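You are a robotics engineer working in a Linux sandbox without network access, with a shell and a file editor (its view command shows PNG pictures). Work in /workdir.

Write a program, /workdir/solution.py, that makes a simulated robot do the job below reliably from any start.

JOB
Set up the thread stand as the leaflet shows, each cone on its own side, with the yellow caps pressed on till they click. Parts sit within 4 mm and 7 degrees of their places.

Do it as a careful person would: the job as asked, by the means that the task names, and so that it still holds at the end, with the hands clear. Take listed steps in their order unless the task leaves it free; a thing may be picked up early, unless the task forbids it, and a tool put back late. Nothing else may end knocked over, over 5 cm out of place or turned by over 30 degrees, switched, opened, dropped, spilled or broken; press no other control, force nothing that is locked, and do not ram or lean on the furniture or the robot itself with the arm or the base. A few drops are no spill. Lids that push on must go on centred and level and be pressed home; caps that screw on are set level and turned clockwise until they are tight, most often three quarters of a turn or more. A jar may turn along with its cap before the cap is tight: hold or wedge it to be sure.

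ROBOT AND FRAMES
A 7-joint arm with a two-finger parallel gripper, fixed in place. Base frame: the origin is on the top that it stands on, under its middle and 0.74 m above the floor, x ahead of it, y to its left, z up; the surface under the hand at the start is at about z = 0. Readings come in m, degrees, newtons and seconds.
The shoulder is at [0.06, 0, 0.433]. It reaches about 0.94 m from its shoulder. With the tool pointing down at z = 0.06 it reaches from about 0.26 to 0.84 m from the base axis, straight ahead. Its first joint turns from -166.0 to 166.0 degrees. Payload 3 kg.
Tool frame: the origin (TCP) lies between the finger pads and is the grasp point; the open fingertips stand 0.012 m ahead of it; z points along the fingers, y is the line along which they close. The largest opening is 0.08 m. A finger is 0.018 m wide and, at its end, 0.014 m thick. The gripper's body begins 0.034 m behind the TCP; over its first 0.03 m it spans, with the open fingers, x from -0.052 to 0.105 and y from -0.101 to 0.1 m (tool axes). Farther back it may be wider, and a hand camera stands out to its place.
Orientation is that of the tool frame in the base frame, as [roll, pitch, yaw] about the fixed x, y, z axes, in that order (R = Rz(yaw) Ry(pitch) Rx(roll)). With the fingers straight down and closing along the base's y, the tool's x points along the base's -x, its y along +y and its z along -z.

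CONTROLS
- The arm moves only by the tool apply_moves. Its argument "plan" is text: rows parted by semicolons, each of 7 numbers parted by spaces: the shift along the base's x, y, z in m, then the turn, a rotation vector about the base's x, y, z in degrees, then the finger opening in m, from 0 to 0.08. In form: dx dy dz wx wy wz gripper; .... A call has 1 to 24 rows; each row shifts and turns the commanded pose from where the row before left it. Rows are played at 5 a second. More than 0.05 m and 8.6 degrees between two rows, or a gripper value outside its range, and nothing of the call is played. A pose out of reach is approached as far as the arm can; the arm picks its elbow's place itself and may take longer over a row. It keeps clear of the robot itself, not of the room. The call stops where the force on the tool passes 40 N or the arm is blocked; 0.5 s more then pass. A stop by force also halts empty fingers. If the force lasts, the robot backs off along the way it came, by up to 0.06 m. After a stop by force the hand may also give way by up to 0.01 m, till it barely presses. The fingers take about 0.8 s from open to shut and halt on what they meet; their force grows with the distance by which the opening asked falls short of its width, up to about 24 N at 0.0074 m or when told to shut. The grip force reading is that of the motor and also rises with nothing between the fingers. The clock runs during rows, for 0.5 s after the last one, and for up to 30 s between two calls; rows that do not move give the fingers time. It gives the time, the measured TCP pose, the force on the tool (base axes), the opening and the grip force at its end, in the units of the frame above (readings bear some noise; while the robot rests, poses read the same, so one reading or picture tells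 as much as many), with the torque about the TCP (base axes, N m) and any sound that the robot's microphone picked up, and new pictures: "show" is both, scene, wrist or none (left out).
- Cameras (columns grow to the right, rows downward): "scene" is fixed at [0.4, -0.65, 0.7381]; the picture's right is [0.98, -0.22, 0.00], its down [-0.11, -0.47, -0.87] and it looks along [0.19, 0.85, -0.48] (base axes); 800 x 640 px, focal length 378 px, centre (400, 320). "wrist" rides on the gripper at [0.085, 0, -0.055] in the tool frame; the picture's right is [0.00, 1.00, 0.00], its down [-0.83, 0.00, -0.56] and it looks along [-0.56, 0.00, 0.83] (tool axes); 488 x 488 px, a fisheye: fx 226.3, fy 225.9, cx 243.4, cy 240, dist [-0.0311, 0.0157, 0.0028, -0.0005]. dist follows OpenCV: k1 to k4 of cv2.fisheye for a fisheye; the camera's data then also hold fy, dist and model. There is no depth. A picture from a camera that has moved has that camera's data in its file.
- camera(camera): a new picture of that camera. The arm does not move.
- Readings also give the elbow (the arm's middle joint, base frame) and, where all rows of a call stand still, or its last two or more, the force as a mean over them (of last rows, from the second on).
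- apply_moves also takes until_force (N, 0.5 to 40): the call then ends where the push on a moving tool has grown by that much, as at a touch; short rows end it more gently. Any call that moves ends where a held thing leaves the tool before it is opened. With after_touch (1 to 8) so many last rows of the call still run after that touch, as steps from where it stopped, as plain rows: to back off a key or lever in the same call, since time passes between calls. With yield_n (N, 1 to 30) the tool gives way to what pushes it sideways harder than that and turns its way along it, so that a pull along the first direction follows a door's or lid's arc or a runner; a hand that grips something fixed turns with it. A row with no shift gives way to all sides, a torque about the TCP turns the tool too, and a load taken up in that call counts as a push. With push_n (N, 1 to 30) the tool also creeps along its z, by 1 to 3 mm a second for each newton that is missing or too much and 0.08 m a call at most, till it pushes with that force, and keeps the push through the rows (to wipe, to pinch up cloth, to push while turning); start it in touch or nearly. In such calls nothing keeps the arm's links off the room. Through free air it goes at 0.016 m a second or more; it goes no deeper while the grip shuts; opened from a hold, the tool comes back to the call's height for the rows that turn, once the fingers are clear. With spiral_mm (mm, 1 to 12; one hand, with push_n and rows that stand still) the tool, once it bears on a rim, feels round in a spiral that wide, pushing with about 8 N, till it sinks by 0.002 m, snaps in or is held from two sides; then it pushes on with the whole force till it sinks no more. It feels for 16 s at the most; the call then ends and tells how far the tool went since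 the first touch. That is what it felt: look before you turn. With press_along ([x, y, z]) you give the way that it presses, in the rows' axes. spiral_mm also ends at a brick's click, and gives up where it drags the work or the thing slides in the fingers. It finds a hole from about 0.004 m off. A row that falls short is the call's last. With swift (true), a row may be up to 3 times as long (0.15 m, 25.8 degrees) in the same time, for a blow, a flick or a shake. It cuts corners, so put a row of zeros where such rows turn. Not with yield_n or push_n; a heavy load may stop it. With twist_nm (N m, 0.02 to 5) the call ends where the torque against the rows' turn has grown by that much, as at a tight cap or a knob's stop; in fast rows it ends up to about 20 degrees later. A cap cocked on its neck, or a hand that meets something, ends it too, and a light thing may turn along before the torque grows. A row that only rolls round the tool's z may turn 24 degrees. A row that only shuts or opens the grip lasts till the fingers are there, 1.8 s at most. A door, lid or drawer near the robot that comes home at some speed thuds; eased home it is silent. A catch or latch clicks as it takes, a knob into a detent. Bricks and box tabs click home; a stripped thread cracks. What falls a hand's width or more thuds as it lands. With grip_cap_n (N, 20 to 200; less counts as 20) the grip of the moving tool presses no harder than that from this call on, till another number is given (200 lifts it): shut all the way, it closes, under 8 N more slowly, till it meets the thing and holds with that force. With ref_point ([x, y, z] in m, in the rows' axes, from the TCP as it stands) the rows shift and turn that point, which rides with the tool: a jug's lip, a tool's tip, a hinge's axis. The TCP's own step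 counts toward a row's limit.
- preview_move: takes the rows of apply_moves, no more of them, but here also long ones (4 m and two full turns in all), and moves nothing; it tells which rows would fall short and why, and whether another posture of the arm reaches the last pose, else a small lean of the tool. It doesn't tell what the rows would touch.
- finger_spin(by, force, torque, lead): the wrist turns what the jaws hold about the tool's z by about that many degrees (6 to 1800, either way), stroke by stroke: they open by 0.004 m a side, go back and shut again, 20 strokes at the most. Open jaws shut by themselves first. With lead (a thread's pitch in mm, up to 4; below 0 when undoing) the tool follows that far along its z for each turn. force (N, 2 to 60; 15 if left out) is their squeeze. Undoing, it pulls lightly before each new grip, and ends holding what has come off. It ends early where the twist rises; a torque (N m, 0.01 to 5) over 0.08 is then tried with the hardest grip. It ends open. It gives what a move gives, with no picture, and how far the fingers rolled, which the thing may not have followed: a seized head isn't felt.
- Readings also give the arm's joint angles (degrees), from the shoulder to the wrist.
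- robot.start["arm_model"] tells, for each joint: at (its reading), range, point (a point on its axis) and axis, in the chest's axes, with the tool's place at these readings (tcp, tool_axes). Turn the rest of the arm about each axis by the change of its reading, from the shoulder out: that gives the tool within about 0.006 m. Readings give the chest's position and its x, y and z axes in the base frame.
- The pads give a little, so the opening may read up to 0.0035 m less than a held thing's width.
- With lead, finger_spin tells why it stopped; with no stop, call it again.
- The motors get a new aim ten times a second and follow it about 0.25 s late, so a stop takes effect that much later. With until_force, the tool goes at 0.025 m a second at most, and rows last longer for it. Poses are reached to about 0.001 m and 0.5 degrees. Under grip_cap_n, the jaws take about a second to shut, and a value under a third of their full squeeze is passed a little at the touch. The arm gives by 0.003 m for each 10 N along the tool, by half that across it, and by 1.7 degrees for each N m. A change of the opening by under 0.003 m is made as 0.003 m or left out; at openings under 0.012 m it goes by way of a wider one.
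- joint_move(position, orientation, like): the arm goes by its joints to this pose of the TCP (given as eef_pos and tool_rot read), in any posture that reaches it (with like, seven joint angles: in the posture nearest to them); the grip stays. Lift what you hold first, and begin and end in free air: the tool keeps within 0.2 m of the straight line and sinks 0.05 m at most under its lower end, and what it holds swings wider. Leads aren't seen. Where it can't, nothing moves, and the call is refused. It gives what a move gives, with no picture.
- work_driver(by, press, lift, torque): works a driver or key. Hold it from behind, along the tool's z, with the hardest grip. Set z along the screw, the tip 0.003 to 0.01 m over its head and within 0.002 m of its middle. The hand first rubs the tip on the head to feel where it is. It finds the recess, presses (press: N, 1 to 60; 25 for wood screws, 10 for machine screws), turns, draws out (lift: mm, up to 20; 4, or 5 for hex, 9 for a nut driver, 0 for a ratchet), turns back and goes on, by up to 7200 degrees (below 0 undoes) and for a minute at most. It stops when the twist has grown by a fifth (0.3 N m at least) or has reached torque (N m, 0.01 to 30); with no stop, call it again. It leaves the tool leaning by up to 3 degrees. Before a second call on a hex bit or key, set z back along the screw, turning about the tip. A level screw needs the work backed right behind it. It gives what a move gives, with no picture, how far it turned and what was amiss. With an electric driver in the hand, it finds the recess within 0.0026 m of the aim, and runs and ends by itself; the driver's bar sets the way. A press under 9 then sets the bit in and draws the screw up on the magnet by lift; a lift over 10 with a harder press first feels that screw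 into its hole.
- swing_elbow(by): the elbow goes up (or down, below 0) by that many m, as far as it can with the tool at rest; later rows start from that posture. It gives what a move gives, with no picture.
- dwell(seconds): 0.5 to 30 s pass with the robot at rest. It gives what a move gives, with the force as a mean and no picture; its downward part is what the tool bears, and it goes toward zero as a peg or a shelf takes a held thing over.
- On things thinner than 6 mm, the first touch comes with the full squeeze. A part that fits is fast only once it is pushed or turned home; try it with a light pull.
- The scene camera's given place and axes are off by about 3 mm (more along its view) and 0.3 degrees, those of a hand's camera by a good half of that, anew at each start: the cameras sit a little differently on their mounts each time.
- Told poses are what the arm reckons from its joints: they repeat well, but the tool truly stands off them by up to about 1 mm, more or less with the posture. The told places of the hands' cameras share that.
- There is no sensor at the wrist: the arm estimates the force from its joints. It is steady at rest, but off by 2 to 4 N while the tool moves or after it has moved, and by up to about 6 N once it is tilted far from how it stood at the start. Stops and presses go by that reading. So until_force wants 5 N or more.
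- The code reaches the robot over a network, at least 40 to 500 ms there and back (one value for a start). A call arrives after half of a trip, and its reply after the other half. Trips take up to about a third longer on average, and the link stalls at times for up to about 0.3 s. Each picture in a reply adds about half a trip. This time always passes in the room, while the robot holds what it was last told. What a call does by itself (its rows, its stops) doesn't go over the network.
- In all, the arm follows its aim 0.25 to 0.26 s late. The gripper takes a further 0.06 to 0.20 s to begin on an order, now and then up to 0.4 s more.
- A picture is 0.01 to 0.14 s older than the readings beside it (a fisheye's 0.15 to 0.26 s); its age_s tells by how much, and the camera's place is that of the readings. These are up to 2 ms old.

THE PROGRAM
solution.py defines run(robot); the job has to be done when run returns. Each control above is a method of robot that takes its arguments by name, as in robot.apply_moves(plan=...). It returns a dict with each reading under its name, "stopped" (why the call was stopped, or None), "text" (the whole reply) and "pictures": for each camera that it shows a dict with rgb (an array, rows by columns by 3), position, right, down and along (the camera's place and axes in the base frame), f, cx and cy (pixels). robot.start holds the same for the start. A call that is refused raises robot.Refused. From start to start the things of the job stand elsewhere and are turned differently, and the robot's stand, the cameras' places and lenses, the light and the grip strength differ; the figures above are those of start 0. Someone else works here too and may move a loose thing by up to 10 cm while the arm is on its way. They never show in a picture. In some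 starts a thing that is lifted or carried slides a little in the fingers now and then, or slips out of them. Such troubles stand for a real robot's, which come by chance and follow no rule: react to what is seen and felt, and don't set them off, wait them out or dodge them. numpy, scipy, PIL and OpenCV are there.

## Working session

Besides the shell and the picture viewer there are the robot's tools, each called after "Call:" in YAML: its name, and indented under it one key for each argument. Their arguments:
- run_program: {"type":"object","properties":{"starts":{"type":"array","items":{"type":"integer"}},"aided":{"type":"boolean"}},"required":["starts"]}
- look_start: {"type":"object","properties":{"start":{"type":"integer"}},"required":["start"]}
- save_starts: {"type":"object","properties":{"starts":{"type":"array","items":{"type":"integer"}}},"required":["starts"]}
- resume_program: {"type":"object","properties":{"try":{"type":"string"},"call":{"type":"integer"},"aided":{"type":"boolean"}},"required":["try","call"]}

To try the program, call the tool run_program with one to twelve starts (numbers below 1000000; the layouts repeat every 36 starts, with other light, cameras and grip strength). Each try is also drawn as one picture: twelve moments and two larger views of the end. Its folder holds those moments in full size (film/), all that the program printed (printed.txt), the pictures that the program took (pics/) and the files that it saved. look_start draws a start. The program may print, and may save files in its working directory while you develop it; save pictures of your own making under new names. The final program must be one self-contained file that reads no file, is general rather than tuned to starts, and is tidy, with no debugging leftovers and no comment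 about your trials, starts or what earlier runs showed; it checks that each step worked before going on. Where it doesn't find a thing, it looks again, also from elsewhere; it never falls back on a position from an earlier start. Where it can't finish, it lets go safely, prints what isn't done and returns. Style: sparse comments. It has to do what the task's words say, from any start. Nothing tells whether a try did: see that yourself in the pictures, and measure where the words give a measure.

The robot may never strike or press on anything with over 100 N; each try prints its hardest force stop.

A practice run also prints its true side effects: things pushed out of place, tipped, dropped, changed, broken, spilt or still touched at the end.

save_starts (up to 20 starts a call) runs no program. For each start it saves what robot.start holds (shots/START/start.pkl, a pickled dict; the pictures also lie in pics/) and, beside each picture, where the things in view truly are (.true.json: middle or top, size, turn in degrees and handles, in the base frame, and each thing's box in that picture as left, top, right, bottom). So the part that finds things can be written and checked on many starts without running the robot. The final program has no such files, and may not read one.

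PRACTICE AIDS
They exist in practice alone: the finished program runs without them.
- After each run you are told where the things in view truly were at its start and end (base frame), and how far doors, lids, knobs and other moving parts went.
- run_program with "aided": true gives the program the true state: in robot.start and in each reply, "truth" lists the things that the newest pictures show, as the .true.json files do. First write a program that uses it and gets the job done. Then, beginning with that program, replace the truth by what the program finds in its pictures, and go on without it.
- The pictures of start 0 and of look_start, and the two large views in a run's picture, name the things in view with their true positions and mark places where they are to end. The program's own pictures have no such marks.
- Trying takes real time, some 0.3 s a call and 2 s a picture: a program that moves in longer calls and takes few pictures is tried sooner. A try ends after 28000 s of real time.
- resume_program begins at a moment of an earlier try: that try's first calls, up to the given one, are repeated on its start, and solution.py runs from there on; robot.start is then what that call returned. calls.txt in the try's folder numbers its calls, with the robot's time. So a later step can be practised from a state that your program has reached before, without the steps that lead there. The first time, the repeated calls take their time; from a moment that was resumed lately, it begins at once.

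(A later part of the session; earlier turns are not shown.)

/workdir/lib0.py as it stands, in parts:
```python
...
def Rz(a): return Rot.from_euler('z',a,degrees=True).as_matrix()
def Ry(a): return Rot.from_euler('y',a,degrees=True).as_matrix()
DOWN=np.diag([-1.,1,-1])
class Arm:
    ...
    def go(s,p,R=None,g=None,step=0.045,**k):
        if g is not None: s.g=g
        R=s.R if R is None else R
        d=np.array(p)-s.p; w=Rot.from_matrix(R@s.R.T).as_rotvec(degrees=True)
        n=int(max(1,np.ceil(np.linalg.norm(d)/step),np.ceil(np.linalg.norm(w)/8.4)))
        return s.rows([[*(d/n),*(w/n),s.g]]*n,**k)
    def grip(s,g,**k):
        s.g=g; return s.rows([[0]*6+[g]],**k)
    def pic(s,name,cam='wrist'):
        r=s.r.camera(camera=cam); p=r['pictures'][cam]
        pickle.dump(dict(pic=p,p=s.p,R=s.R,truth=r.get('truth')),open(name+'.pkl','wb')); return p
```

Call:
run_program:
  starts: [6]
  aided: true

```text
start 6: the program ran to its end; ended at 44 s after 32 calls; force stops 0; side effects: none; picture: runs/004_start6/film.png
truly, at the start (base frame, m): thread stand foot middle [0.49, 0.195, 0.018], turned -120.0 degrees; cone spindle middle [0.779, 0.355, 0.067], turned -146.0 degrees; cone holder middle [0.697, 0.439, 0.018], turned -146.0 degrees; red thread cone middle [0.347, -0.091, 0.044], turned -134.0 degrees; cone spindle middle [0.721, 0.316, 0.067], turned -146.0 degrees; cone holder middle [0.615, 0.383, 0.018], turned -146.0 degrees; blue thread cone middle [0.423, -0.012, 0.044], turned -134.0 degrees; guide mast middle [0.663, 0.277, 0.091], turned -146.0 degrees; thread guide middle [0.293, 0.037, 0.013], turned -134.0 degrees; spindle cap middle [0.383, 0.055, 0.013], turned -134.0 degrees; spindle cap middle [0.279,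 -0.054, 0.013], turned -134.0 degrees; spindle tray middle [0.681, 0.374, 0.014], turned -146.0 degrees; thread cone tray middle [0.335, -0.003, 0.007], turned -134.0 degrees; thread stand leaflet middle [0.713, -0.004, 0.133], turned -134.0 degrees
truly, at the end (base frame, m): thread stand foot middle [0.49, 0.195, 0.018], turned -120.0 degrees; cone spindle middle [0.779, 0.355, 0.067], turned -146.0 degrees; cone holder middle [0.697, 0.439, 0.018], turned -146.0 degrees; red thread cone middle [0.347, -0.091, 0.044], turned -134.0 degrees; cone spindle middle [0.721, 0.316, 0.067], turned -146.0 degrees; cone holder middle [0.615, 0.383, 0.018], turned -146.0 degrees; blue thread cone middle [0.423, -0.012, 0.044], turned -134.0 degrees; guide mast middle [0.663, 0.277, 0.091], turned -146.0 degrees; thread guide middle [0.293, 0.037, 0.013], turned -134.0 degrees; spindle cap middle [0.383, 0.055, 0.013], turned -134.0 degrees; spindle cap middle [0.279, -0.054, 0.013], turned -134.0 degrees; spindle tray middle [0.681, 0.374, 0.014], turned -146.0 degrees; thread stand leaflet middle [0.713, -0.004, 0.133], turned -134.0 degrees
 'foot_top_z': [0.004, 0.021]}, {'name': 'spindle cap', 'centre': [0.279, -0.054, 0.013], 'size': [0.026, 0.026, 0.017], 'yaw': -134.0, 'tilt': 0, 'foot_top_z': [0.004, 0.021]}, {'name': 'spindle tray', 'centre': [0.681, 0.374, 0.014], 'size': [0.22, 0.24, 0.028], 'yaw': -146.0, 'tilt': 0, 'foot_top_z': [0.0, 0.028]}, {'name': 'thread cone tray', 'centre': [0.335, -0.003, 0.007], 'size': [0.22, 0.24, 0.014], 'yaw': -134.0, 'tilt': 0, 'foot_top_z': [0.0, 0.014]}, {'name': 'thread stand leaflet', 'centre': [0.713, -0.004, 0.133], 'size': [0.42, 0.193, 0.265], 'yaw': -134.0, 'tilt': 0, 'foot_top_z': [0.0, 0.265]}]
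t: 1.1
eef_pos: [0.4336, 0.2903, 0.3306]
tool_rot: [-180.0, 0.1, 180.0]
ft_force: [-1.3, 0.5, -0.7]
ft_torque: [0.13, -0.02, -0.25]
grip_width: 0.0799
gripper_force: 0.1
joint angles: [36.1, -4.5, 1.8, 140.2, 0.2, 44.2, 37.7]
elbow: [0.1049, 0.036, 0.755]
joints allow a turn about the tool's z of: [80.0, -240.0]
chest position: [0.0, 0.0, 0.4331]
chest axes: [[1.0, 0.0, 0.0], [0.0, 1.0, 0.0], [0.0, 0.0, 1.0]]
dict_keys(['stopped', 'text', 't', 'eef_pos', 'tool_rot', 'ft_force', 'ft_torque', 'grip_width', 'gripper_force', 'joint angles', 'elbow', "joints allow a turn about the tool's z of", 'chest position', 'chest axes', 'truth', 'pictures'])
t: 2.7
eef_pos: [0.4903, 0.1952, 0.3294]
tool_rot: [-179.8, -0.1, 149.9]
ft_force: [-1.2, 1.1, -0.2]
ft_torque: [-0.32, -0.26, 0.21]
grip_width: 0.0799
gripper_force: 0.0
joint angles: [28.0, -4.4, -3.6, 140.1, -0.4, 44.4, 54.7]
elbow: [0.1141, 0.0231, 0.754]
joints allow a turn about the tool's z of: [60.0, -260.0]
chest position: [0.0, 0.0, 0.4331]
chest axes: [[1.0, -0.0001, 0.0], [0.0001, 1.0, 0.0], [0.0, 0.0, 1.0]]
foot1 [0.49814064 0.1903     0.07705   ] [0.4979 0.1907 0.0773] None [25.4, 33.9, -1.2, 136.6, 3.7, 9.5, 50.7]
foot2 [0.52023839 0.17754186 0.08967678] [0.521  0.1777 0.0897] None [17.2, 38.6, -1.6, 117.9, 29.9, 49.4, 21.1]
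guide1 [0.30033727 0.02991448 0.0991    ] [0.3205 0.0422 0.2497] None [56.5, -46.5, -63.0, 173.6, -57.8, 53.6, -72.8]
guide2 [0.26939339 0.05979664 0.11264081] [0.3205 0.0423 0.2497] None [56.5, -46.5, -63.0, 173.6, -57.8, 53.6, -72.8]
blue [ 0.4337901  -0.02241988  0.12875   ] [ 0.4336 -0.0233  0.1292] None [33.2, 20.5, -25.4, 154.3, 50.1, 11.0, 3.4]
holder [0.65140293 0.40824439 0.1705    ] [0.6525 0.4082 0.1703] None [53.4, 52.6, -24.2, 82.5, 25.0, 50.4, -12.6]
mast [0.67311426 0.28382215 0.2229    ] [0.6733 0.2839 0.2227] None [49.8, 40.8, -28.9, 96.6, 24.2, 48.9, -23.4]
```

```bash
cd /workdir; ls -R runs/004_start6; head -c 600 runs/004_start6/printed.txt; echo; cat runs/004_start6/calls.txt | cut -c1-200 | head -40; cat > tmp/show.py <<'E'
import sys,pickle,cv2,numpy as np
# show.py out crop(x0,y0,x1,y1) scale cols files...
out=sys.argv[1]; b=list(map(int,sys.argv[2].split(','))); k=float(sys.argv[3]); cols=int(sys.argv[4]); ims=[]
for f in sys.argv[5:]:
    im=pickle.load(open(f,'rb'))['pic']['rgb'][:,:,::-1] if f.endswith('pkl') else cv2.imread(f)
    im=cv2.resize(im[b[1]:b[3],b[0]:b[2]],None,fx=k,fy=k,interpolation=cv2.INTER_CUBIC)
    cv2.putText(im,f.split('/')[-1][:-4],(5,20),0,0.6,(0,0,255),2); ims.append(im)
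while len(ims)%cols: ims.append(ims[0]*0)
cv2.imwrite(out,np.vstack([np.hstack(ims[i:i+cols]) for i in range(0,len(ims),cols)]))
E
find runs/004_start6 -name '*.pkl'
```

```text
runs/004_start6:
blue.pkl
calls.txt
film
film.png
foot1.pkl
foot2.pkl
foot_hi.pkl
guide1.pkl
guide2.pkl
holder.pkl
mast.pkl
pics
printed.txt
solution.py

runs/004_start6/film:
00_0s.png
01_5s.png
02_5s.png
03_10s.png
04_19s.png
05_25s.png
06_25s.png
07_32s.png
08_37s.png
09_42s.png
10_42s.png
11_44s.png

runs/004_start6/pics:
000_scene.json
000_scene.png
000_wrist.json
000_wrist.png
003_wrist.json
003_wrist.png
008_wrist.json
008_wrist.png
013_wrist.json
013_wrist.png
018_wrist.json
018_wrist.png
022_wrist.json
022_wrist.png
028_wrist.json
028_wrist.png
033_wrist.json
033_wrist.png
038_wrist.json
038_wrist.png
/workdir/runs/004_start6 ['Refused', 'start']
[{'name': 'thread stand foot', 'centre': [0.49, 0.195, 0.018], 'size': [0.2, 0.12, 0.036], 'yaw': -120.0, 'tilt': 0, 'foot_top_z': [0.0, 0.036]}, {'name': 'cone spindle', 'centre': [0.779, 0.355, 0.067], 'size': [0.012, 0.012, 0.125], 'yaw': -146.0, 'tilt': 0, 'foot_top_z': [0.004, 0.129]}, {'name': 'cone holder', 'centre': [0.697, 0.439, 0.018], 'size': [0.056, 0.056, 0.028], 'yaw': -146.0, 'tilt': 0, 'foot_top_z': [0.004, 0.032]}, {'name': 'red thread cone', 'centre': [0.347, -0.091, 0.044], 'size': [0.052, 0.052, 0.08], 'yaw': -134.0, 'tilt': 0,
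1 1.1 s apply_moves
2 2.7 s apply_moves
3 3.0 s camera
4 4.3 s apply_moves
5 5.4 s apply_moves
6 6.9 s apply_moves
7 7.2 s camera
8 8.9 s apply_moves
9 10.5 s apply_moves
10 12.1 s apply_moves
11 12.3 s camera
12 14.0 s apply_moves
13 19.3 s apply_moves
14 20.2 s apply_moves
15 20.5 s camera
16 21.6 s apply_moves
17 22.6 s apply_moves
18 23.6 s apply_moves
19 23.9 s camera
20 25.0 s apply_moves
21 29.8 s apply_moves
22 31.5 s apply_moves
23 31.8 s camera
24 33.7 s apply_moves
25 36.7 s apply_moves
26 37.8 s apply_moves
27 38.1 s camera
28 39.5 s apply_moves
29 41.1 s apply_moves
30 42.2 s apply_moves
31 42.5 s camera
32 43.8 s apply_moves
runs/004_start6/guide1.pkl
runs/004_start6/foot_hi.pkl
runs/004_start6/foot1.pkl
runs/004_start6/blue.pkl
runs/004_start6/foot2.pkl
runs/004_start6/mast.pkl
runs/004_start6/holder.pkl
runs/004_start6/guide2.pkl
```

```bash
cd /workdir; R=runs/004_start6; python3 tmp/show.py tmp/a.png 0,0,488,400 1.6 2 $R/foot1.pkl $R/foot2.pkl $R/blue.pkl $R/mast.pkl
```

```text
(no output)
```

View /workdir/tmp/a.png

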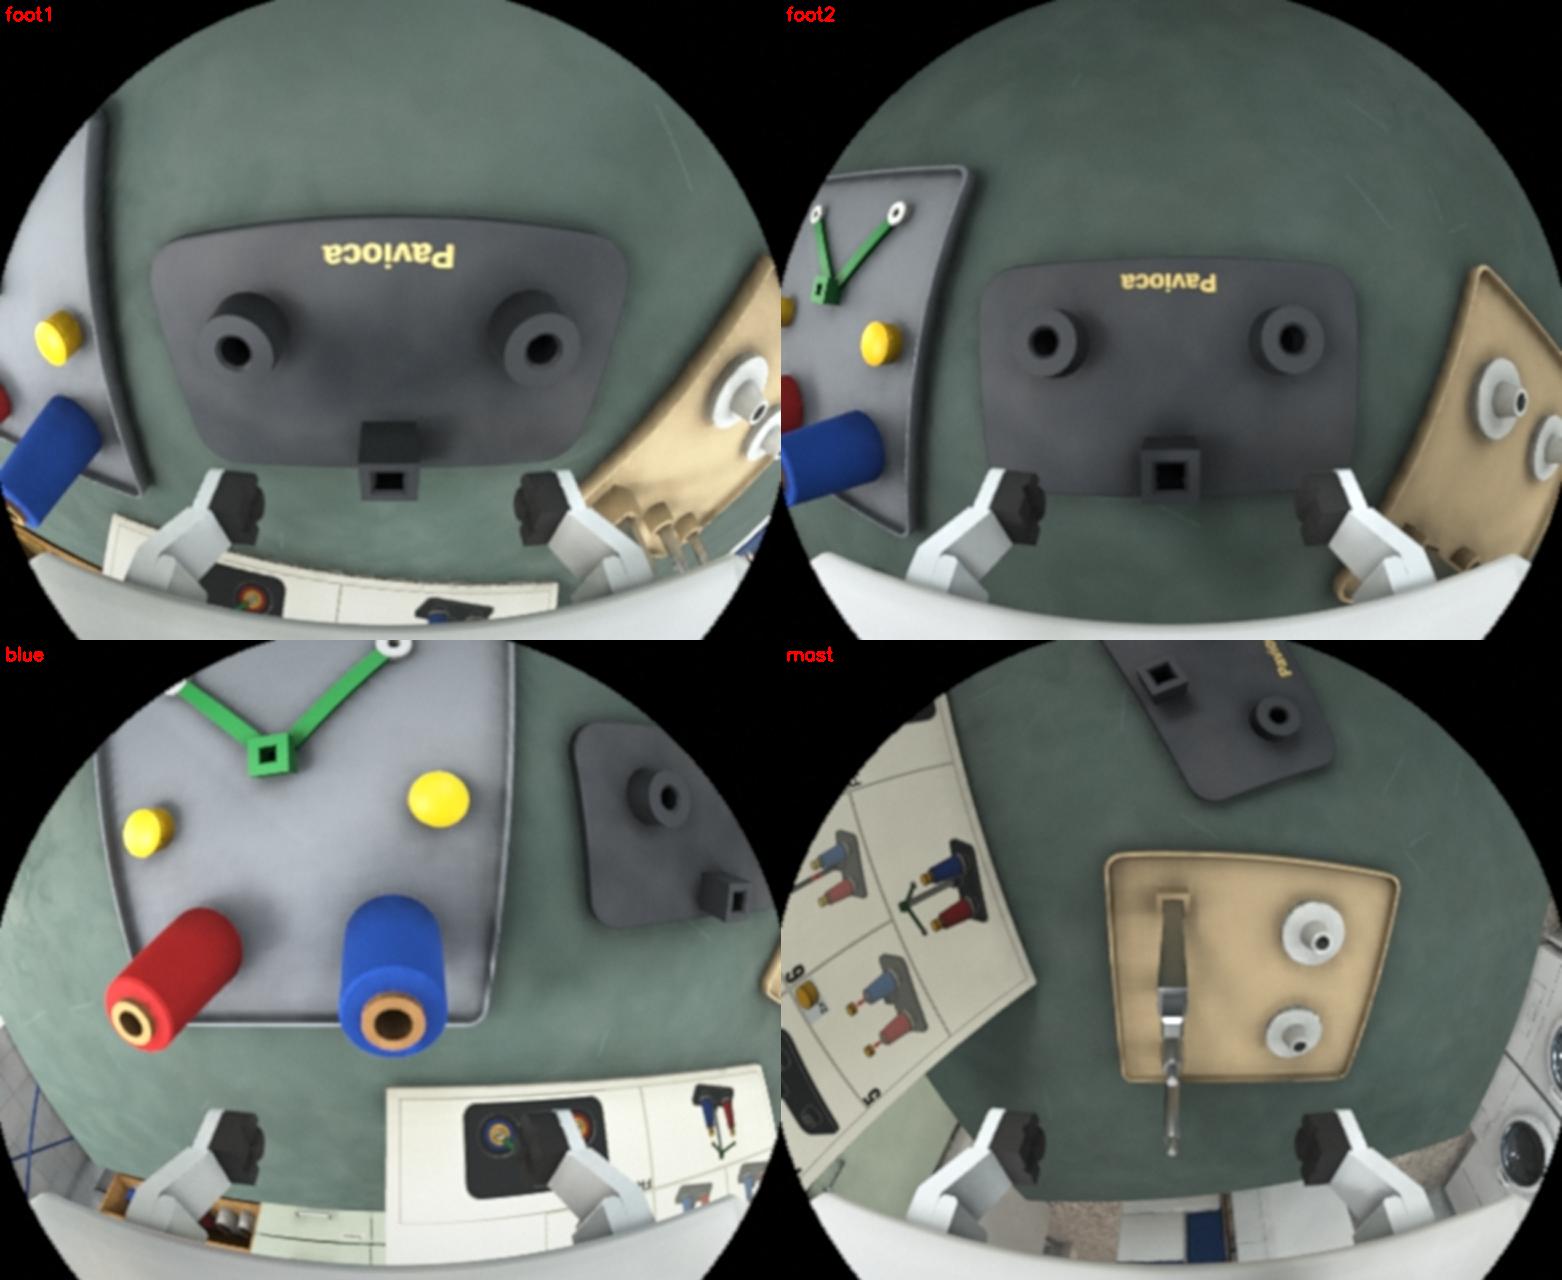

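```bash
cd /workdir; cat > cam0.py <<'E'
import numpy as np, cv2, pickle
class Cam:
    def __init__(s,p):
        s.rgb=p['rgb']; s.o=np.array(p['position'],float)
        M=np.array([p['right'],p['down'],p['along']],float); U,_,V=np.linalg.svd(M); s.M=U@V
        s.f=np.array([p['f'],p.get('fy',p['f'])]); s.c=np.array([p['cx'],p['cy']]); s.k=p.get('dist') if p.get('model')=='fisheye' else None
    def proj(s,P):
        q=(np.asarray(P,float)-s.o)@s.M.T
        if s.k is None: return q[...,:2]/q[...,2:]*s.f+s.c
        r=np.hypot(q[...,0],q[...,1])+1e-12; t=np.arctan2(r,q[...,2]); t2=t*t; k=s.k
        d=t*(1+t2*(k[0]+t2*(k[1]+t2*(k[2]+t2*k[3]))))
        return q[...,:2]*(d/r)[...,None]*s.f+s.c
    def ray(s,uv):
        m=(np.asarray(uv,float)-s.c)/s.f
        if s.k is None: q=np.concatenate([m,np.ones_like(m[...,:1])],-1)
        else:
            d=np.linalg.norm(m,axis=-1)+1e-12; t=d.copy(); k=s.k
            for _ in range(8):
                t2=t*t; t=d/(1+t2*(k[0]+t2*(k[1]+t2*(k[2]+t2*k[3]))))
            q=np.concatenate([m*(np.sin(t)/d)[...,None],np.cos(t)[...,None]],-1)
        q=q@s.M; return q/np.linalg.norm(q,axis=-1,keepdims=True)
    def plane(s,o,ex,ey,w,h,res):
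        u=(np.arange(int(w/res))+.5)*res-w/2; v=(np.arange(int(h/res))+.5)*res-h/2
        P=np.array(o)+u[None,:,None]*np.array(ex)-v[:,None,None]*np.array(ey)
        uv=s.proj(P).astype(np.float32)
        return cv2.remap(s.rgb,uv[...,0],uv[...,1],cv2.INTER_CUBIC)
def load(f): return Cam(pickle.load(open(f,'rb'))['pic'])
def grid(im,w,h,res,step=0.01):
    im=im[:,:,::-1].copy()
    for k in range(-100,100):
        x=int(round((k*step+w/2)/res)); y=int(round((h/2-k*step)/res))
        if 0<=x<im.shape[1]:
            im[::6,x]=(0,255,255) if k else (0,0,255); cv2.putText(im,str(int(round(k*step*1000))),(x+1,10),0,.35,(0,0,255),1)
        if 0<=y<im.shape[0]:
            im[y,::6]=(0,255,255) if k else (0,0,255); cv2.putText(im,str(int(round(k*step*1000))),(0,y-1),0,.35,(0,0,255),1)
    return im
E
cat > tmp/f1.py <<'E'
import sys; sys.path.insert(0,'.')
from cam0 import *
a=np.radians(-120); ex=[np.cos(a),np.sin(a),0]; ey=[-np.sin(a),np.cos(a),0]
rows=[]
for z in (0.012,0.030,0.036):
    rows.append(np.hstack([grid(np.clip(load(f'runs/004_start6/{n}.pkl').plane([.49,.195,z],ex,ey,.22,.135,.0003)*1.8,0,255).astype(np.uint8),.22,.135,.0003) for n in('foot1','foot2')]))
cv2.imwrite('tmp/a.png',np.vstack(rows))
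E
python3 tmp/f1.py
```

```text
(no output)
```

View /workdir/tmp/a.png

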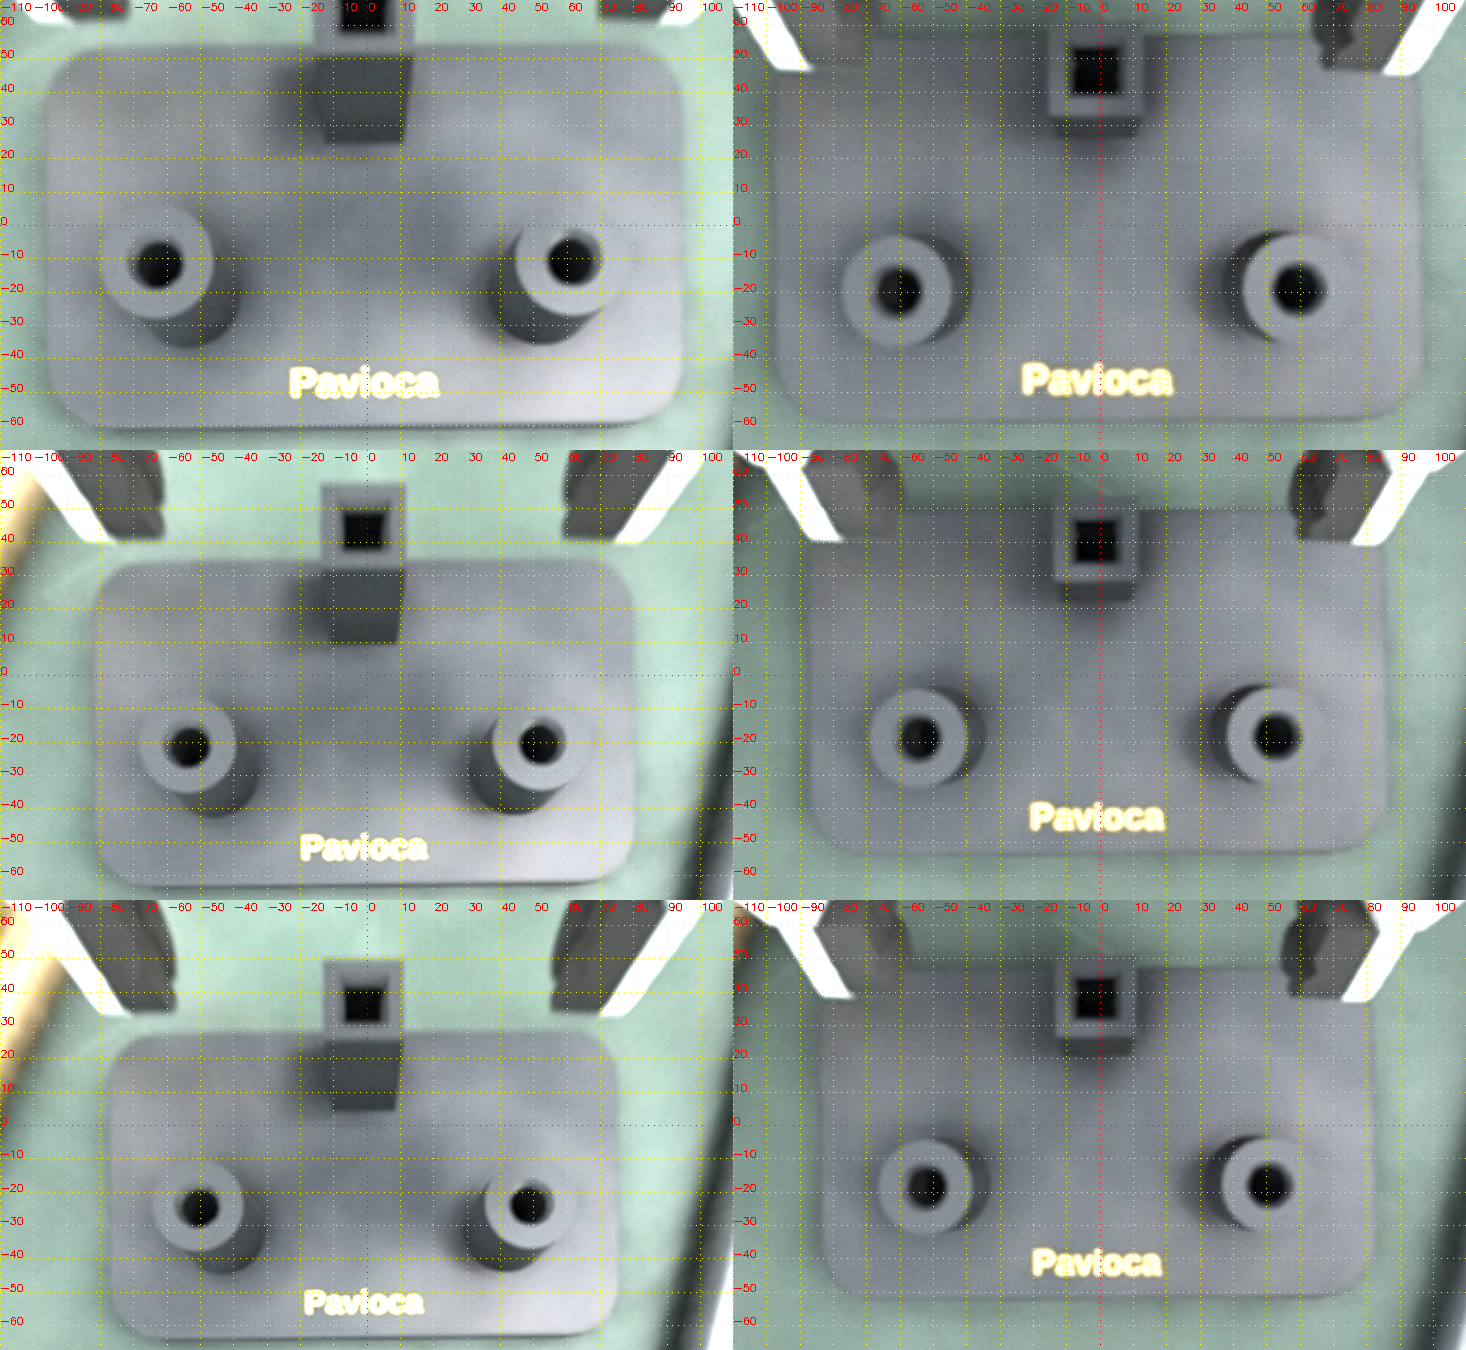

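```bash
cd /workdir; cat > solution.py <<'E'
import sys,os
sys.path.insert(0,'/workdir')
from lib0 import *
def run(robot):
    a=Arm(robot); T=robot.start['truth']
    S=robot.start['pictures']['scene']; o=np.array(S['position']); al=np.array(S['along'])
    a.go([*a.p[:2],0.4])
    a.go([0.45,0,0.42]); 
    p=o+0.3*al; 
    az=np.degrees(np.arctan2(al[1],al[0]))
    print(o,al,p,az)
    r=a.go([p[0],p[1],0.5],Rz(az+180)@DOWN); print(r['text']); a.pic('g0','scene')
    r=a.go([p[0],p[1],0.5],Rz(az+90)@DOWN); print(r['text']); a.pic('g1','scene')
    r=a.go([p[0],p[1],0.5],Rz(az+180)@DOWN);r=a.go([p[0],p[1],0.5],Rz(az+270)@DOWN); print(r['text']); a.pic('g2','scene')
    r=a.go([p[0],p[1],0.5],Rz(az+355)@DOWN); print(r['text']); a.pic('g3','scene')
    r=a.go([p[0],p[1],0.5],Rz(az+180)@DOWN)
    r=a.go([p[0],p[1],0.44],Rz(az+180)@Ry(-90)@DOWN,g=0.02); print(r['text']); a.pic('g4','scene')
    print(robot.preview_move(plan='0 0.6 0 0 0 0 0.08'))
    print(robot.preview_move(plan='-0.2 -0.3 -0.3 0 0 0 0.08'))
E
```

```text
(no output)
```

Call:
run_program:
  starts: [17]
  aided: true

```text
start 17: the program ran to its end; ended at 28 s after 16 calls; force stops 0; side effects: none; picture: runs/005_start17/film.png
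truly, at the start (base frame, m): thread stand foot middle [0.469, -0.283, 0.018], turned 178.0 degrees; cone spindle middle [0.781, -0.337, 0.067], turned -180.0 degrees; cone holder middle [0.761, -0.222, 0.018], turned -180.0 degrees; red thread cone middle [0.154, -0.343, 0.044], turned 175.0 degrees; cone spindle middle [0.711, -0.338, 0.067], turned -180.0 degrees; cone holder middle [0.661, -0.223, 0.018], turned -180.0 degrees; blue thread cone middle [0.263, -0.352, 0.044], turned 175.0 degrees; guide mast middle [0.641, -0.338, 0.091], turned -180.0 degrees; thread guide middle [0.219, -0.22, 0.013], turned 175.0 degrees; spindle cap middle [0.289, -0.279, 0.013], turned 175.0 degrees; spindle cap middle [0.14, -0.267, 0.013], turned 175.0 degrees; thread cone tray middle [0.214, -0.278, 0.007], turned 175.0 degrees; thread stand leaflet middle [0.49, -0.555, 0.133], turned 180.0 degrees; spindle tray middle [0.711, -0.268, 0.014], turned -180.0 degrees
truly, at the end (base frame, m): thread stand foot middle [0.469, -0.283, 0.018], turned 178.0 degrees; cone holder middle [0.761, -0.222, 0.018], turned -180.0 degrees; red thread cone middle [0.154, -0.343, 0.044], turned 175.0 degrees; cone holder middle [0.661, -0.223, 0.018], turned -180.0 degrees; blue thread cone middle [0.263, -0.352, 0.044], turned 175.0 degrees; thread guide middle [0.219, -0.22, 0.013], turned 175.0 degrees; spindle cap middle [0.289, -0.279, 0.013], turned 175.0 degrees; spindle cap middle [0.14, -0.267, 0.013], turned 175.0 degrees
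ilt': 0, 'foot_top_z': [0.004, 0.032]}, {'name': 'blue thread cone', 'centre': [0.263, -0.352, 0.044], 'size': [0.052, 0.052, 0.08], 'yaw': 175.0, 'tilt': 0, 'foot_top_z': [0.004, 0.084]}, {'name': 'guide mast', 'centre': [0.641, -0.338, 0.091], 'size': [0.012, 0.012, 0.173], 'yaw': -180.0, 'tilt': 0, 'foot_top_z': [0.004, 0.177]}, {'name': 'thread guide', 'centre': [0.219, -0.22, 0.013], 'size': [0.126, 0.074, 0.017], 'yaw': 175.0, 'tilt': 0, 'foot_top_z': [0.004, 0.021]}, {'name': 'spindle cap', 'centre': [0.289, -0.279, 0.013], 'size': [0.026, 0.026, 0.017], 'yaw': 175.0, 'tilt': 0, 'foot_top_z': [0.004, 0.021]}, {'name': 'spindle cap', 'centre': [0.14, -0.267, 0.013], 'size': [0.026, 0.026, 0.017], 'yaw': 175.0, 'tilt': 0, 'foot_top_z': [0.004, 0.021]}], 'pictures': {}}
{'stopped': None, 'text': 'every row is in reach', 'every row is in reach': '', 'truth': [{'name': 'thread stand foot', 'centre': [0.469, -0.283, 0.018], 'size': [0.2, 0.12, 0.036], 'yaw': 178.0, 'tilt': 0, 'foot_top_z': [0.0, 0.036]}, {'name': 'cone spindle', 'centre': [0.781, -0.337, 0.067], 'size': [0.012, 0.012, 0.125], 'yaw': -180.0, 'tilt': 0, 'foot_top_z': [0.004, 0.129]}, {'name': 'cone holder', 'centre': [0.761, -0.222, 0.018], 'size': [0.056, 0.056, 0.028], 'yaw': -180.0, 'tilt': 0, 'foot_top_z': [0.004, 0.032]}, {'name': 'red thread cone', 'centre': [0.154, -0.343, 0.044], 'size': [0.052, 0.052, 0.08], 'yaw': 175.0, 'tilt': 0, 'foot_top_z': [0.004, 0.084]}, {'name': 'cone spindle', 'centre': [0.711, -0.338, 0.067], 'size': [0.012, 0.012, 0.125], 'yaw': -180.0, 'tilt': 0, 'foot_top_z': [0.004, 0.129]}, {'name': 'cone holder', 'centre': [0.661, -0.223, 0.018], 'size': [0.056, 0.056, 0.028], 'yaw': -180.0, 'tilt': 0, 'foot_top_z': [0.004, 0.032]}, {'name': 'blue thread cone', 'centre': [0.263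, -0.352, 0.044], 'size': [0.052, 0.052, 0.08], 'yaw': 175.0, 'tilt': 0, 'foot_top_z': [0.004, 0.084]}, {'name': 'guide mast', 'centre': [0.641, -0.338, 0.091], 'size': [0.012, 0.012, 0.173], 'yaw': -180.0, 'tilt': 0, 'foot_top_z': [0.004, 0.177]}, {'name': 'thread guide', 'centre': [0.219, -0.22, 0.013], 'size': [0.126, 0.074, 0.017], 'yaw': 175.0, 'tilt': 0, 'foot_top_z': [0.004, 0.021]}, {'name': 'spindle cap', 'centre': [0.289, -0.279, 0.013], 'size': [0.026, 0.026, 0.017], 'yaw': 175.0, 'tilt': 0, 'foot_top_z': [0.004, 0.021]}, {'name': 'spindle cap', 'centre': [0.14, -0.267, 0.013], 'size': [0.026, 0.026, 0.017], 'yaw': 175.0, 'tilt': 0, 'foot_top_z': [0.004, 0.021]}], 'pictures': {}}
```

```bash
cd /workdir; R=runs/005_start17; grep -E "eef_pos|tool_rot|joint ang|stopped" $R/printed.txt | cut -c1-420; python3 tmp/show.py tmp/a.png 150,0,650,420 1.3 3 $R/g{0,1,2,3,4}.pkl
```

```text
eef_pos: [0.5028, 0.4346, 0.5003]
tool_rot: [179.7, -0.1, -64.2]
joint angles: [8.6, 14.0, 40.4, 93.9, -9.3, 75.9, -65.3]
eef_pos: [0.501, 0.4352, 0.5004]
tool_rot: [180.0, 0.1, -154.7]
joint angles: [16.6, 12.2, 31.1, 94.6, -6.5, 74.9, 23.6]
eef_pos: [0.502, 0.4354, 0.4997]
tool_rot: [179.9, 0.1, 25.4]
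joint angles: [-1.6, 16.7, 52.8, 94.0, -13.8, 76.2, -151.9]
eef_pos: [0.5037, 0.4333, 0.5011]
tool_rot: [179.8, -0.5, 110.1]
joint angles: [-14.3, 70.9, 108.9, 89.3, -70.1, 107.6, -208.7]
eef_pos: [0.502, 0.4356, 0.4407]
tool_rot: [-15.0, 89.7, 100.2]
joint angles: [-41.4, 95.8, 92.0, 119.6, -9.5, 37.5, -83.0]
{'stopped': None, 'text': 'would fall short: row 1 (row 1: the arm is stretched; short by 0.25 m and 0.0 degrees; no clear posture reaches the last pose from here)', 'would fall short': 'row 1 (row 1: the arm is stretched; short by 0.25 m and 0.0 degrees; no clear posture reaches the last pose from here)', 'truth': [{'name': 'thread stand foot', 'centre': [0.469, -0.283, 0.018], 'size': [0.2, 0.12, 0.036], 'yaw': 178
{'stopped': None, 'text': 'every row is in reach', 'every row is in reach': '', 'truth': [{'name': 'thread stand foot', 'centre': [0.469, -0.283, 0.018], 'size': [0.2, 0.12, 0.036], 'yaw': 178.0, 'tilt': 0, 'foot_top_z': [0.0, 0.036]}, {'name': 'cone spindle', 'centre': [0.781, -0.337, 0.067], 'size': [0.012, 0.012, 0.125], 'yaw': -180.0, 'tilt': 0, 'foot_top_z': [0.004, 0.129]}, {'name': 'cone holder', 'centre': [0.
```

View /workdir/tmp/a.png

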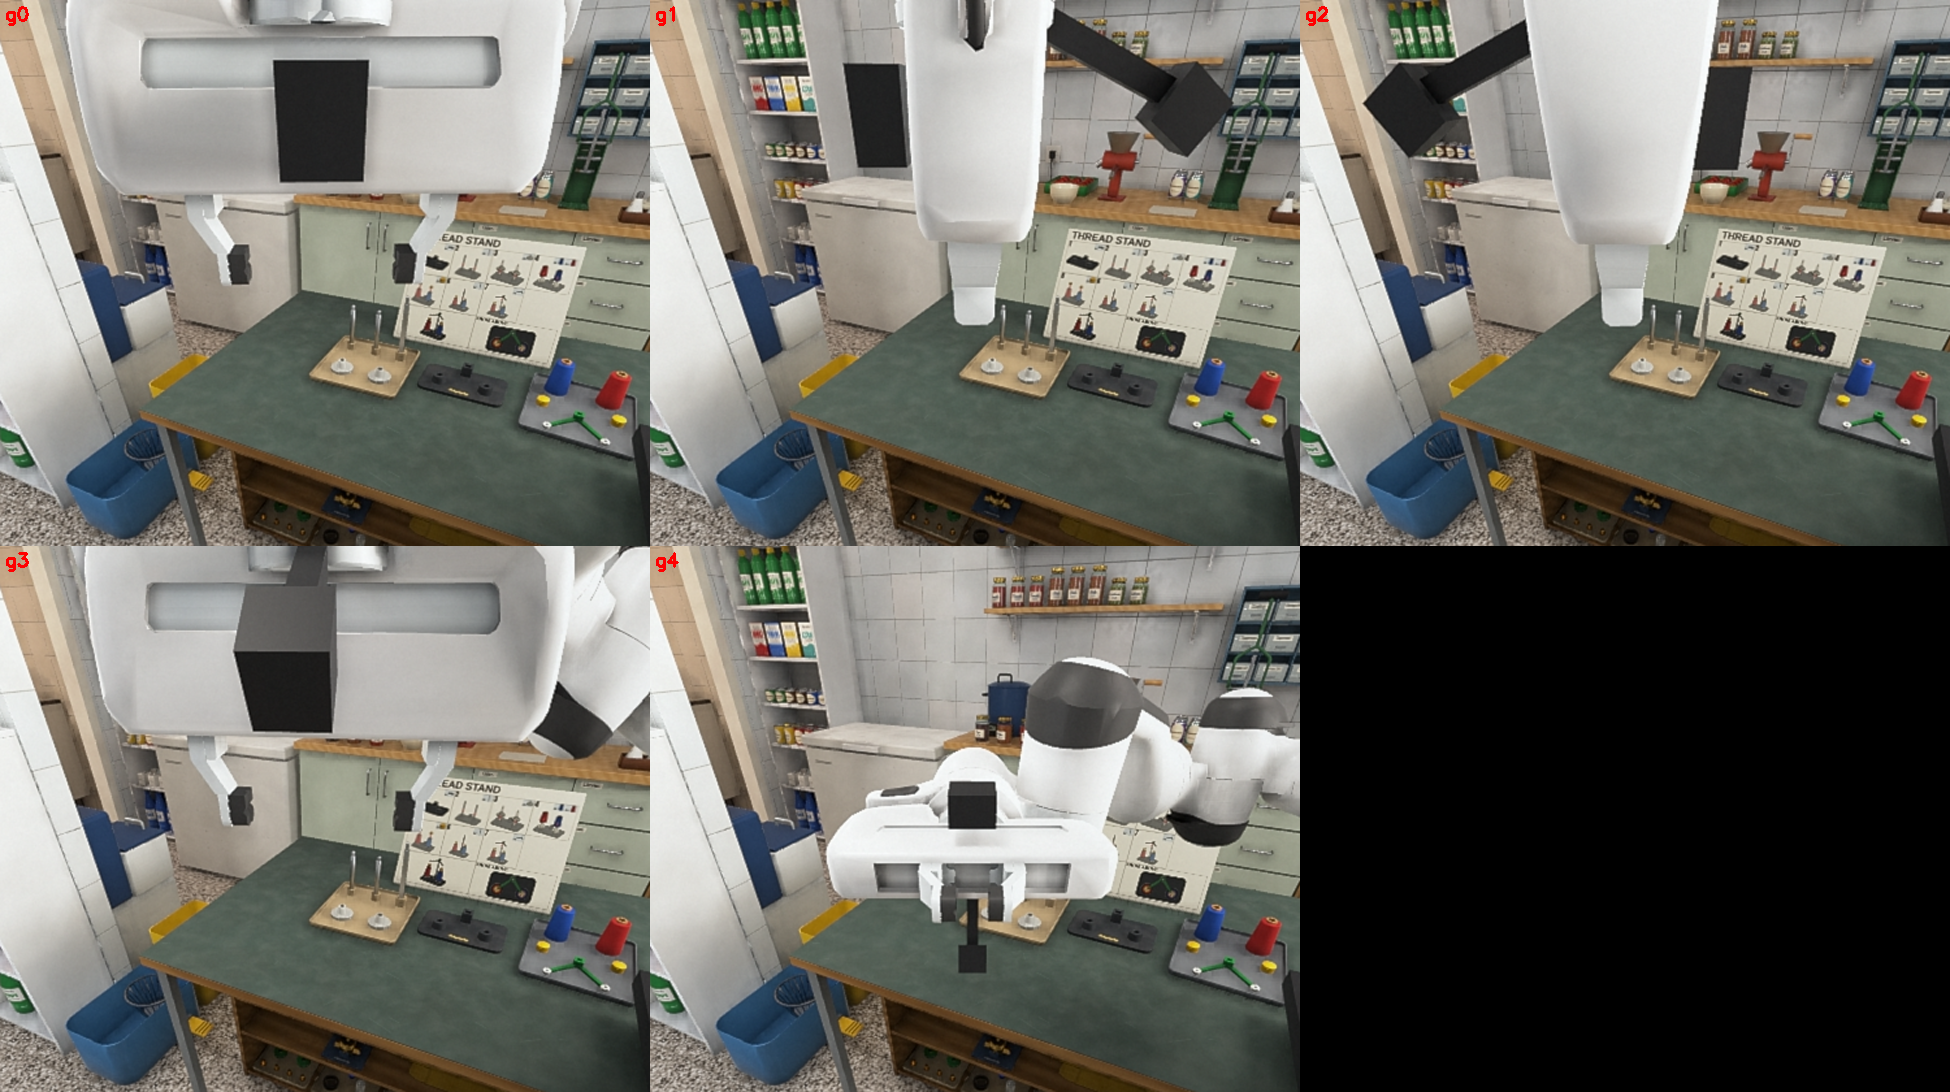

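```bash
cd /workdir; cat > tmp/f2.py <<'E'
import sys; sys.path.insert(0,'.')
from cam0 import *
o=[]
for n,ax,off in(('g1',0,0),('g0',1,0)):
    d=pickle.load(open(f'runs/005_start17/{n}.pkl','rb')); c=Cam(d['pic']); R=d['R']
    o.append(grid(c.plane(d['p']-R[:,2]*0.05,R[:,ax],-R[:,2],.24,.14,.0003),.24,.14,.0003))
p=[]
for s in (23,7,35):
    d=pickle.load(open(f'shots/{s}/start.pkl','rb')); c=Cam(d['pictures']['scene'])
    p.append(grid(np.clip(c.plane([0,0,0.1],[1,0,0],[0,1,0],.533,.533,.001)*1.6,0,255).astype(np.uint8),.533,.533,.001,0.05))
o=np.hstack(o); p=np.hstack(p); w=min(o.shape[1],p.shape[1])
cv2.imwrite('tmp/a.png',np.vstack([o[:,:w],p[:,:w]]))
E
python3 tmp/f2.py
```

```text
(no output)
```

View /workdir/tmp/a.png

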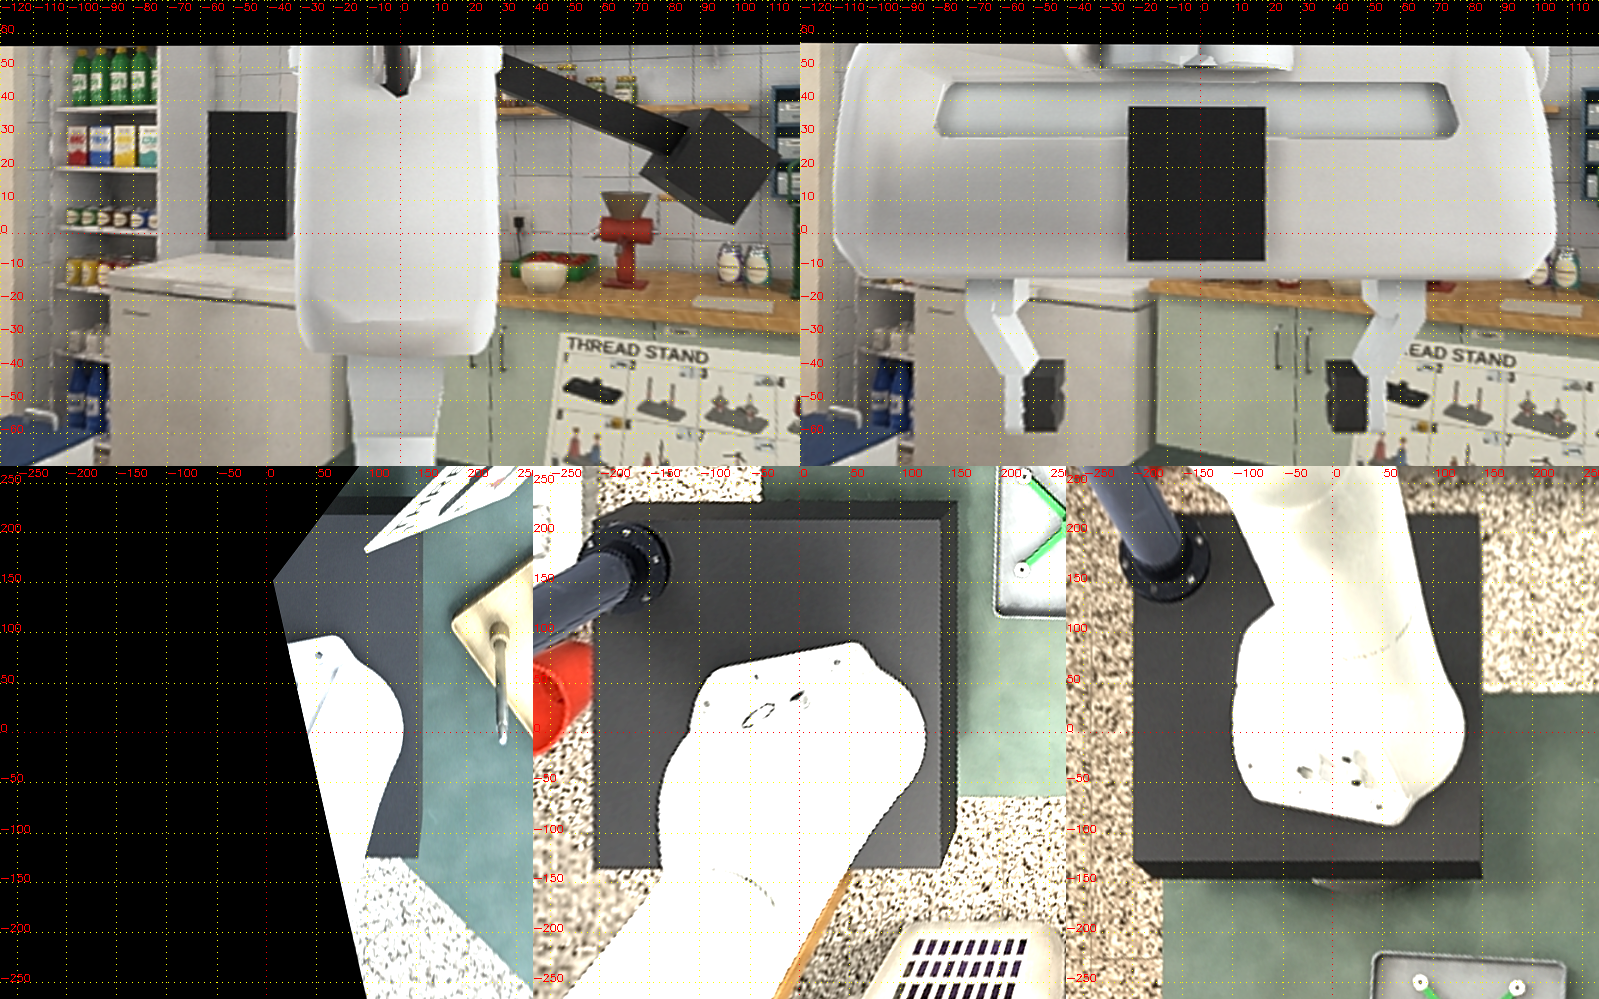

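```bash
cd /workdir; cat > solution.py <<'E'
import sys,os
sys.path.insert(0,'/workdir')
from lib0 import *
LOG=open('log.txt','w')
def log(*a): print(*a,file=LOG,flush=True)
def run(robot):
    a=Arm(robot); T=robot.start['truth']
    def st(n):
        r=a.last; log(n,r['eef_pos'],r['tool_rot'],'F',r['ft_force'],'w',r['grip_width'],r['gripper_force'],r['stopped'],{k:v for k,v in r.items() if k not in('stopped','text','t','eef_pos','tool_rot','ft_force','ft_torque','grip_width','gripper_force','elbow',"joints allow a turn about the tool's z of",'chest position','chest axes','truth','pictures')})
    S=robot.start['pictures']['scene']; o=np.array(S['position']); al=np.array(S['along'])
    az=np.degrees(np.arctan2(al[1],al[0]))
    def f(n): return sorted([t for t in T if n in t['name']],key=lambda t:t['centre'][0])
    foot=f('foot')[0]; c=np.array(foot['centre']); c[2]=0; F=Rz(foot['yaw'])
    H=[c+F@[-.055,-.019,0],c+F@[.055,-.019,0]]; M=c+F@[0,.038,0]
    def pick(t,z,yaw,g):
        p=np.array(t['centre']); R=Rz(yaw)@DOWN
        a.go([*a.p[:2],0.3]); a.go([*p[:2],0.3],R,g=g); a.go([*p[:2],z+0.02],R); a.go([*p[:2],z],R,step=0.005); st('at '+t['name']); a.pic('pre_'+t['name'][-5:].strip())
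        a.grip(0); st('grip'); a.go([*p[:2],z+0.04],R,step=0.005); st('lift'); a.go([*p[:2],0.35],R); a.pic('held_'+t['name'][-5:].strip())
    def show(n,dist,up,tilts=(0,-75)):
        p=o+dist*al; a.go([0.45,0,0.45],Rz(60)@DOWN)
        for k,t in enumerate(tilts):
            R=Rz(az+180)@Ry(t)@DOWN
            a.go(p-R[:,2]*up,R); st('show'); a.pic(f'show_{n}{k}','scene')
        a.go([0.45,0.2,0.45],Rz(60)@DOWN); a.go([0.45,0,0.45],Rz(60)@DOWN)
    def place(n,h,z0,yaw,push=12,spiral=5):
        R=Rz(yaw)@DOWN
        a.go([*h[:2],0.33],R); a.go([*h[:2],z0+.02],R);a.go([*h[:2],z0],R,step=.005); st('over '+n); a.pic('over_'+n)
        a.rows([[0,0,-.003,0,0,0,0]]*14,until_force=6); st('touch')
        a.rows([[0,0,0,0,0,0,0]]*5,push_n=push,spiral_mm=spiral); st('spiral'); log(a.last['text'])
        a.pic('in_'+n)
        a.grip(0.05); a.go([*a.p[:2],0.28]); a.pic('done_'+n)
        log([(t['name'],t['centre'],t['foot_top_z'],t['tilt'],t['yaw']) for t in robot.camera(camera='scene')['truth'] if np.hypot(*(np.array(t['centre'])-h)[:2])<0.03])
    a.go([*a.p[:2],0.33]); a.go([0.5,-0.2,0.33],Rz(45)@DOWN)
    sp=f('cone spindle')
    pick(sp[0],0.112,135,0.04); show('sp',0.17,0.05); place('sp0',H[0],0.145,90)
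    pick(f('holder')[0],0.034,90,0.07); show('ho',0.13,0.01); place('ho0',H[0],0.17,90)
    pick(f('red')[0],0.072,45,0.07); show('co',0.15,0.03); place('co0',H[0],0.215,90)
    pick(f('cap')[1],0.019,45,0.05); show('ca',0.12,0.0); place('ca0',H[0],0.16,90,push=20)
    pick(f('mast')[0],0.158,90,0.04); show('ma',0.19,0.07); place('ma',M,0.2,foot['yaw']-90)
    g=f('thread guide')[0]; g=dict(g,centre=np.array(g['centre'])+Rz(g['yaw'])@[0,0.027,0]); pick(g,0.019,g['yaw']-90,0.05); show('gu',0.14,0.0,(0,-75,45)); place('gu',M,0.205,foot['yaw']-90)
E
```

```text
(no output)
```

Call:
run_program:
  starts: [17]
  aided: true

```text
start 17: the program ran to its end; ended at 336 s after 166 calls; force stops 0; side effects: none; picture: runs/006_start17/film.png
truly, at the start (base frame, m): thread stand foot middle [0.469, -0.283, 0.018], turned 178.0 degrees; cone spindle middle [0.781, -0.337, 0.067], turned -180.0 degrees; cone holder middle [0.761, -0.222, 0.018], turned -180.0 degrees; red thread cone middle [0.154, -0.343, 0.044], turned 175.0 degrees; cone spindle middle [0.711, -0.338, 0.067], turned -180.0 degrees; cone holder middle [0.661, -0.223, 0.018], turned -180.0 degrees; blue thread cone middle [0.263, -0.352, 0.044], turned 175.0 degrees; guide mast middle [0.641, -0.338, 0.091], turned -180.0 degrees; thread guide middle [0.219, -0.22, 0.013], turned 175.0 degrees; spindle cap middle [0.289, -0.279, 0.013], turned 175.0 degrees; spindle cap middle [0.14, -0.267, 0.013], turned 175.0 degrees; thread cone tray middle [0.214, -0.278, 0.007], turned 175.0 degrees; thread stand leaflet middle [0.49, -0.555, 0.133], turned 180.0 degrees; spindle tray middle [0.711, -0.268, 0.014], turned -180.0 degrees
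truly, at the end (base frame, m): thread stand foot middle [0.469, -0.283, 0.018], turned 179.0 degrees; cone spindle middle [0.781, -0.337, 0.067], turned -180.0 degrees; cone holder middle [0.761, -0.222, 0.018], turned -180.0 degrees; red thread cone middle [0.525, -0.266, 0.078], turned -132.0 degrees; cone holder middle [0.525, -0.266, 0.042], turned 118.0 degrees; blue thread cone middle [0.255, -0.344, 0.044], turned 176.0 degrees; guide mast middle [0.468, -0.323, 0.097], turned 179.0 degrees; thread guide middle [0.349, -0.348, 0.018], turned -38.0 degrees; spindle cap middle [0.525, -0.267, 0.133], turned -141.0 degrees; spindle cap middle [0.131, -0.26, 0.013], turned 176.0 degrees; thread stand leaflet middle [0.49, -0.555, 0.133], turned 180.0 degrees; spindle tray middle [0.711, -0.268, 0.014], turned -180.0 degrees; thread cone tray middle [0.206, -0.271, 0.007], turned 176.0 degrees
```

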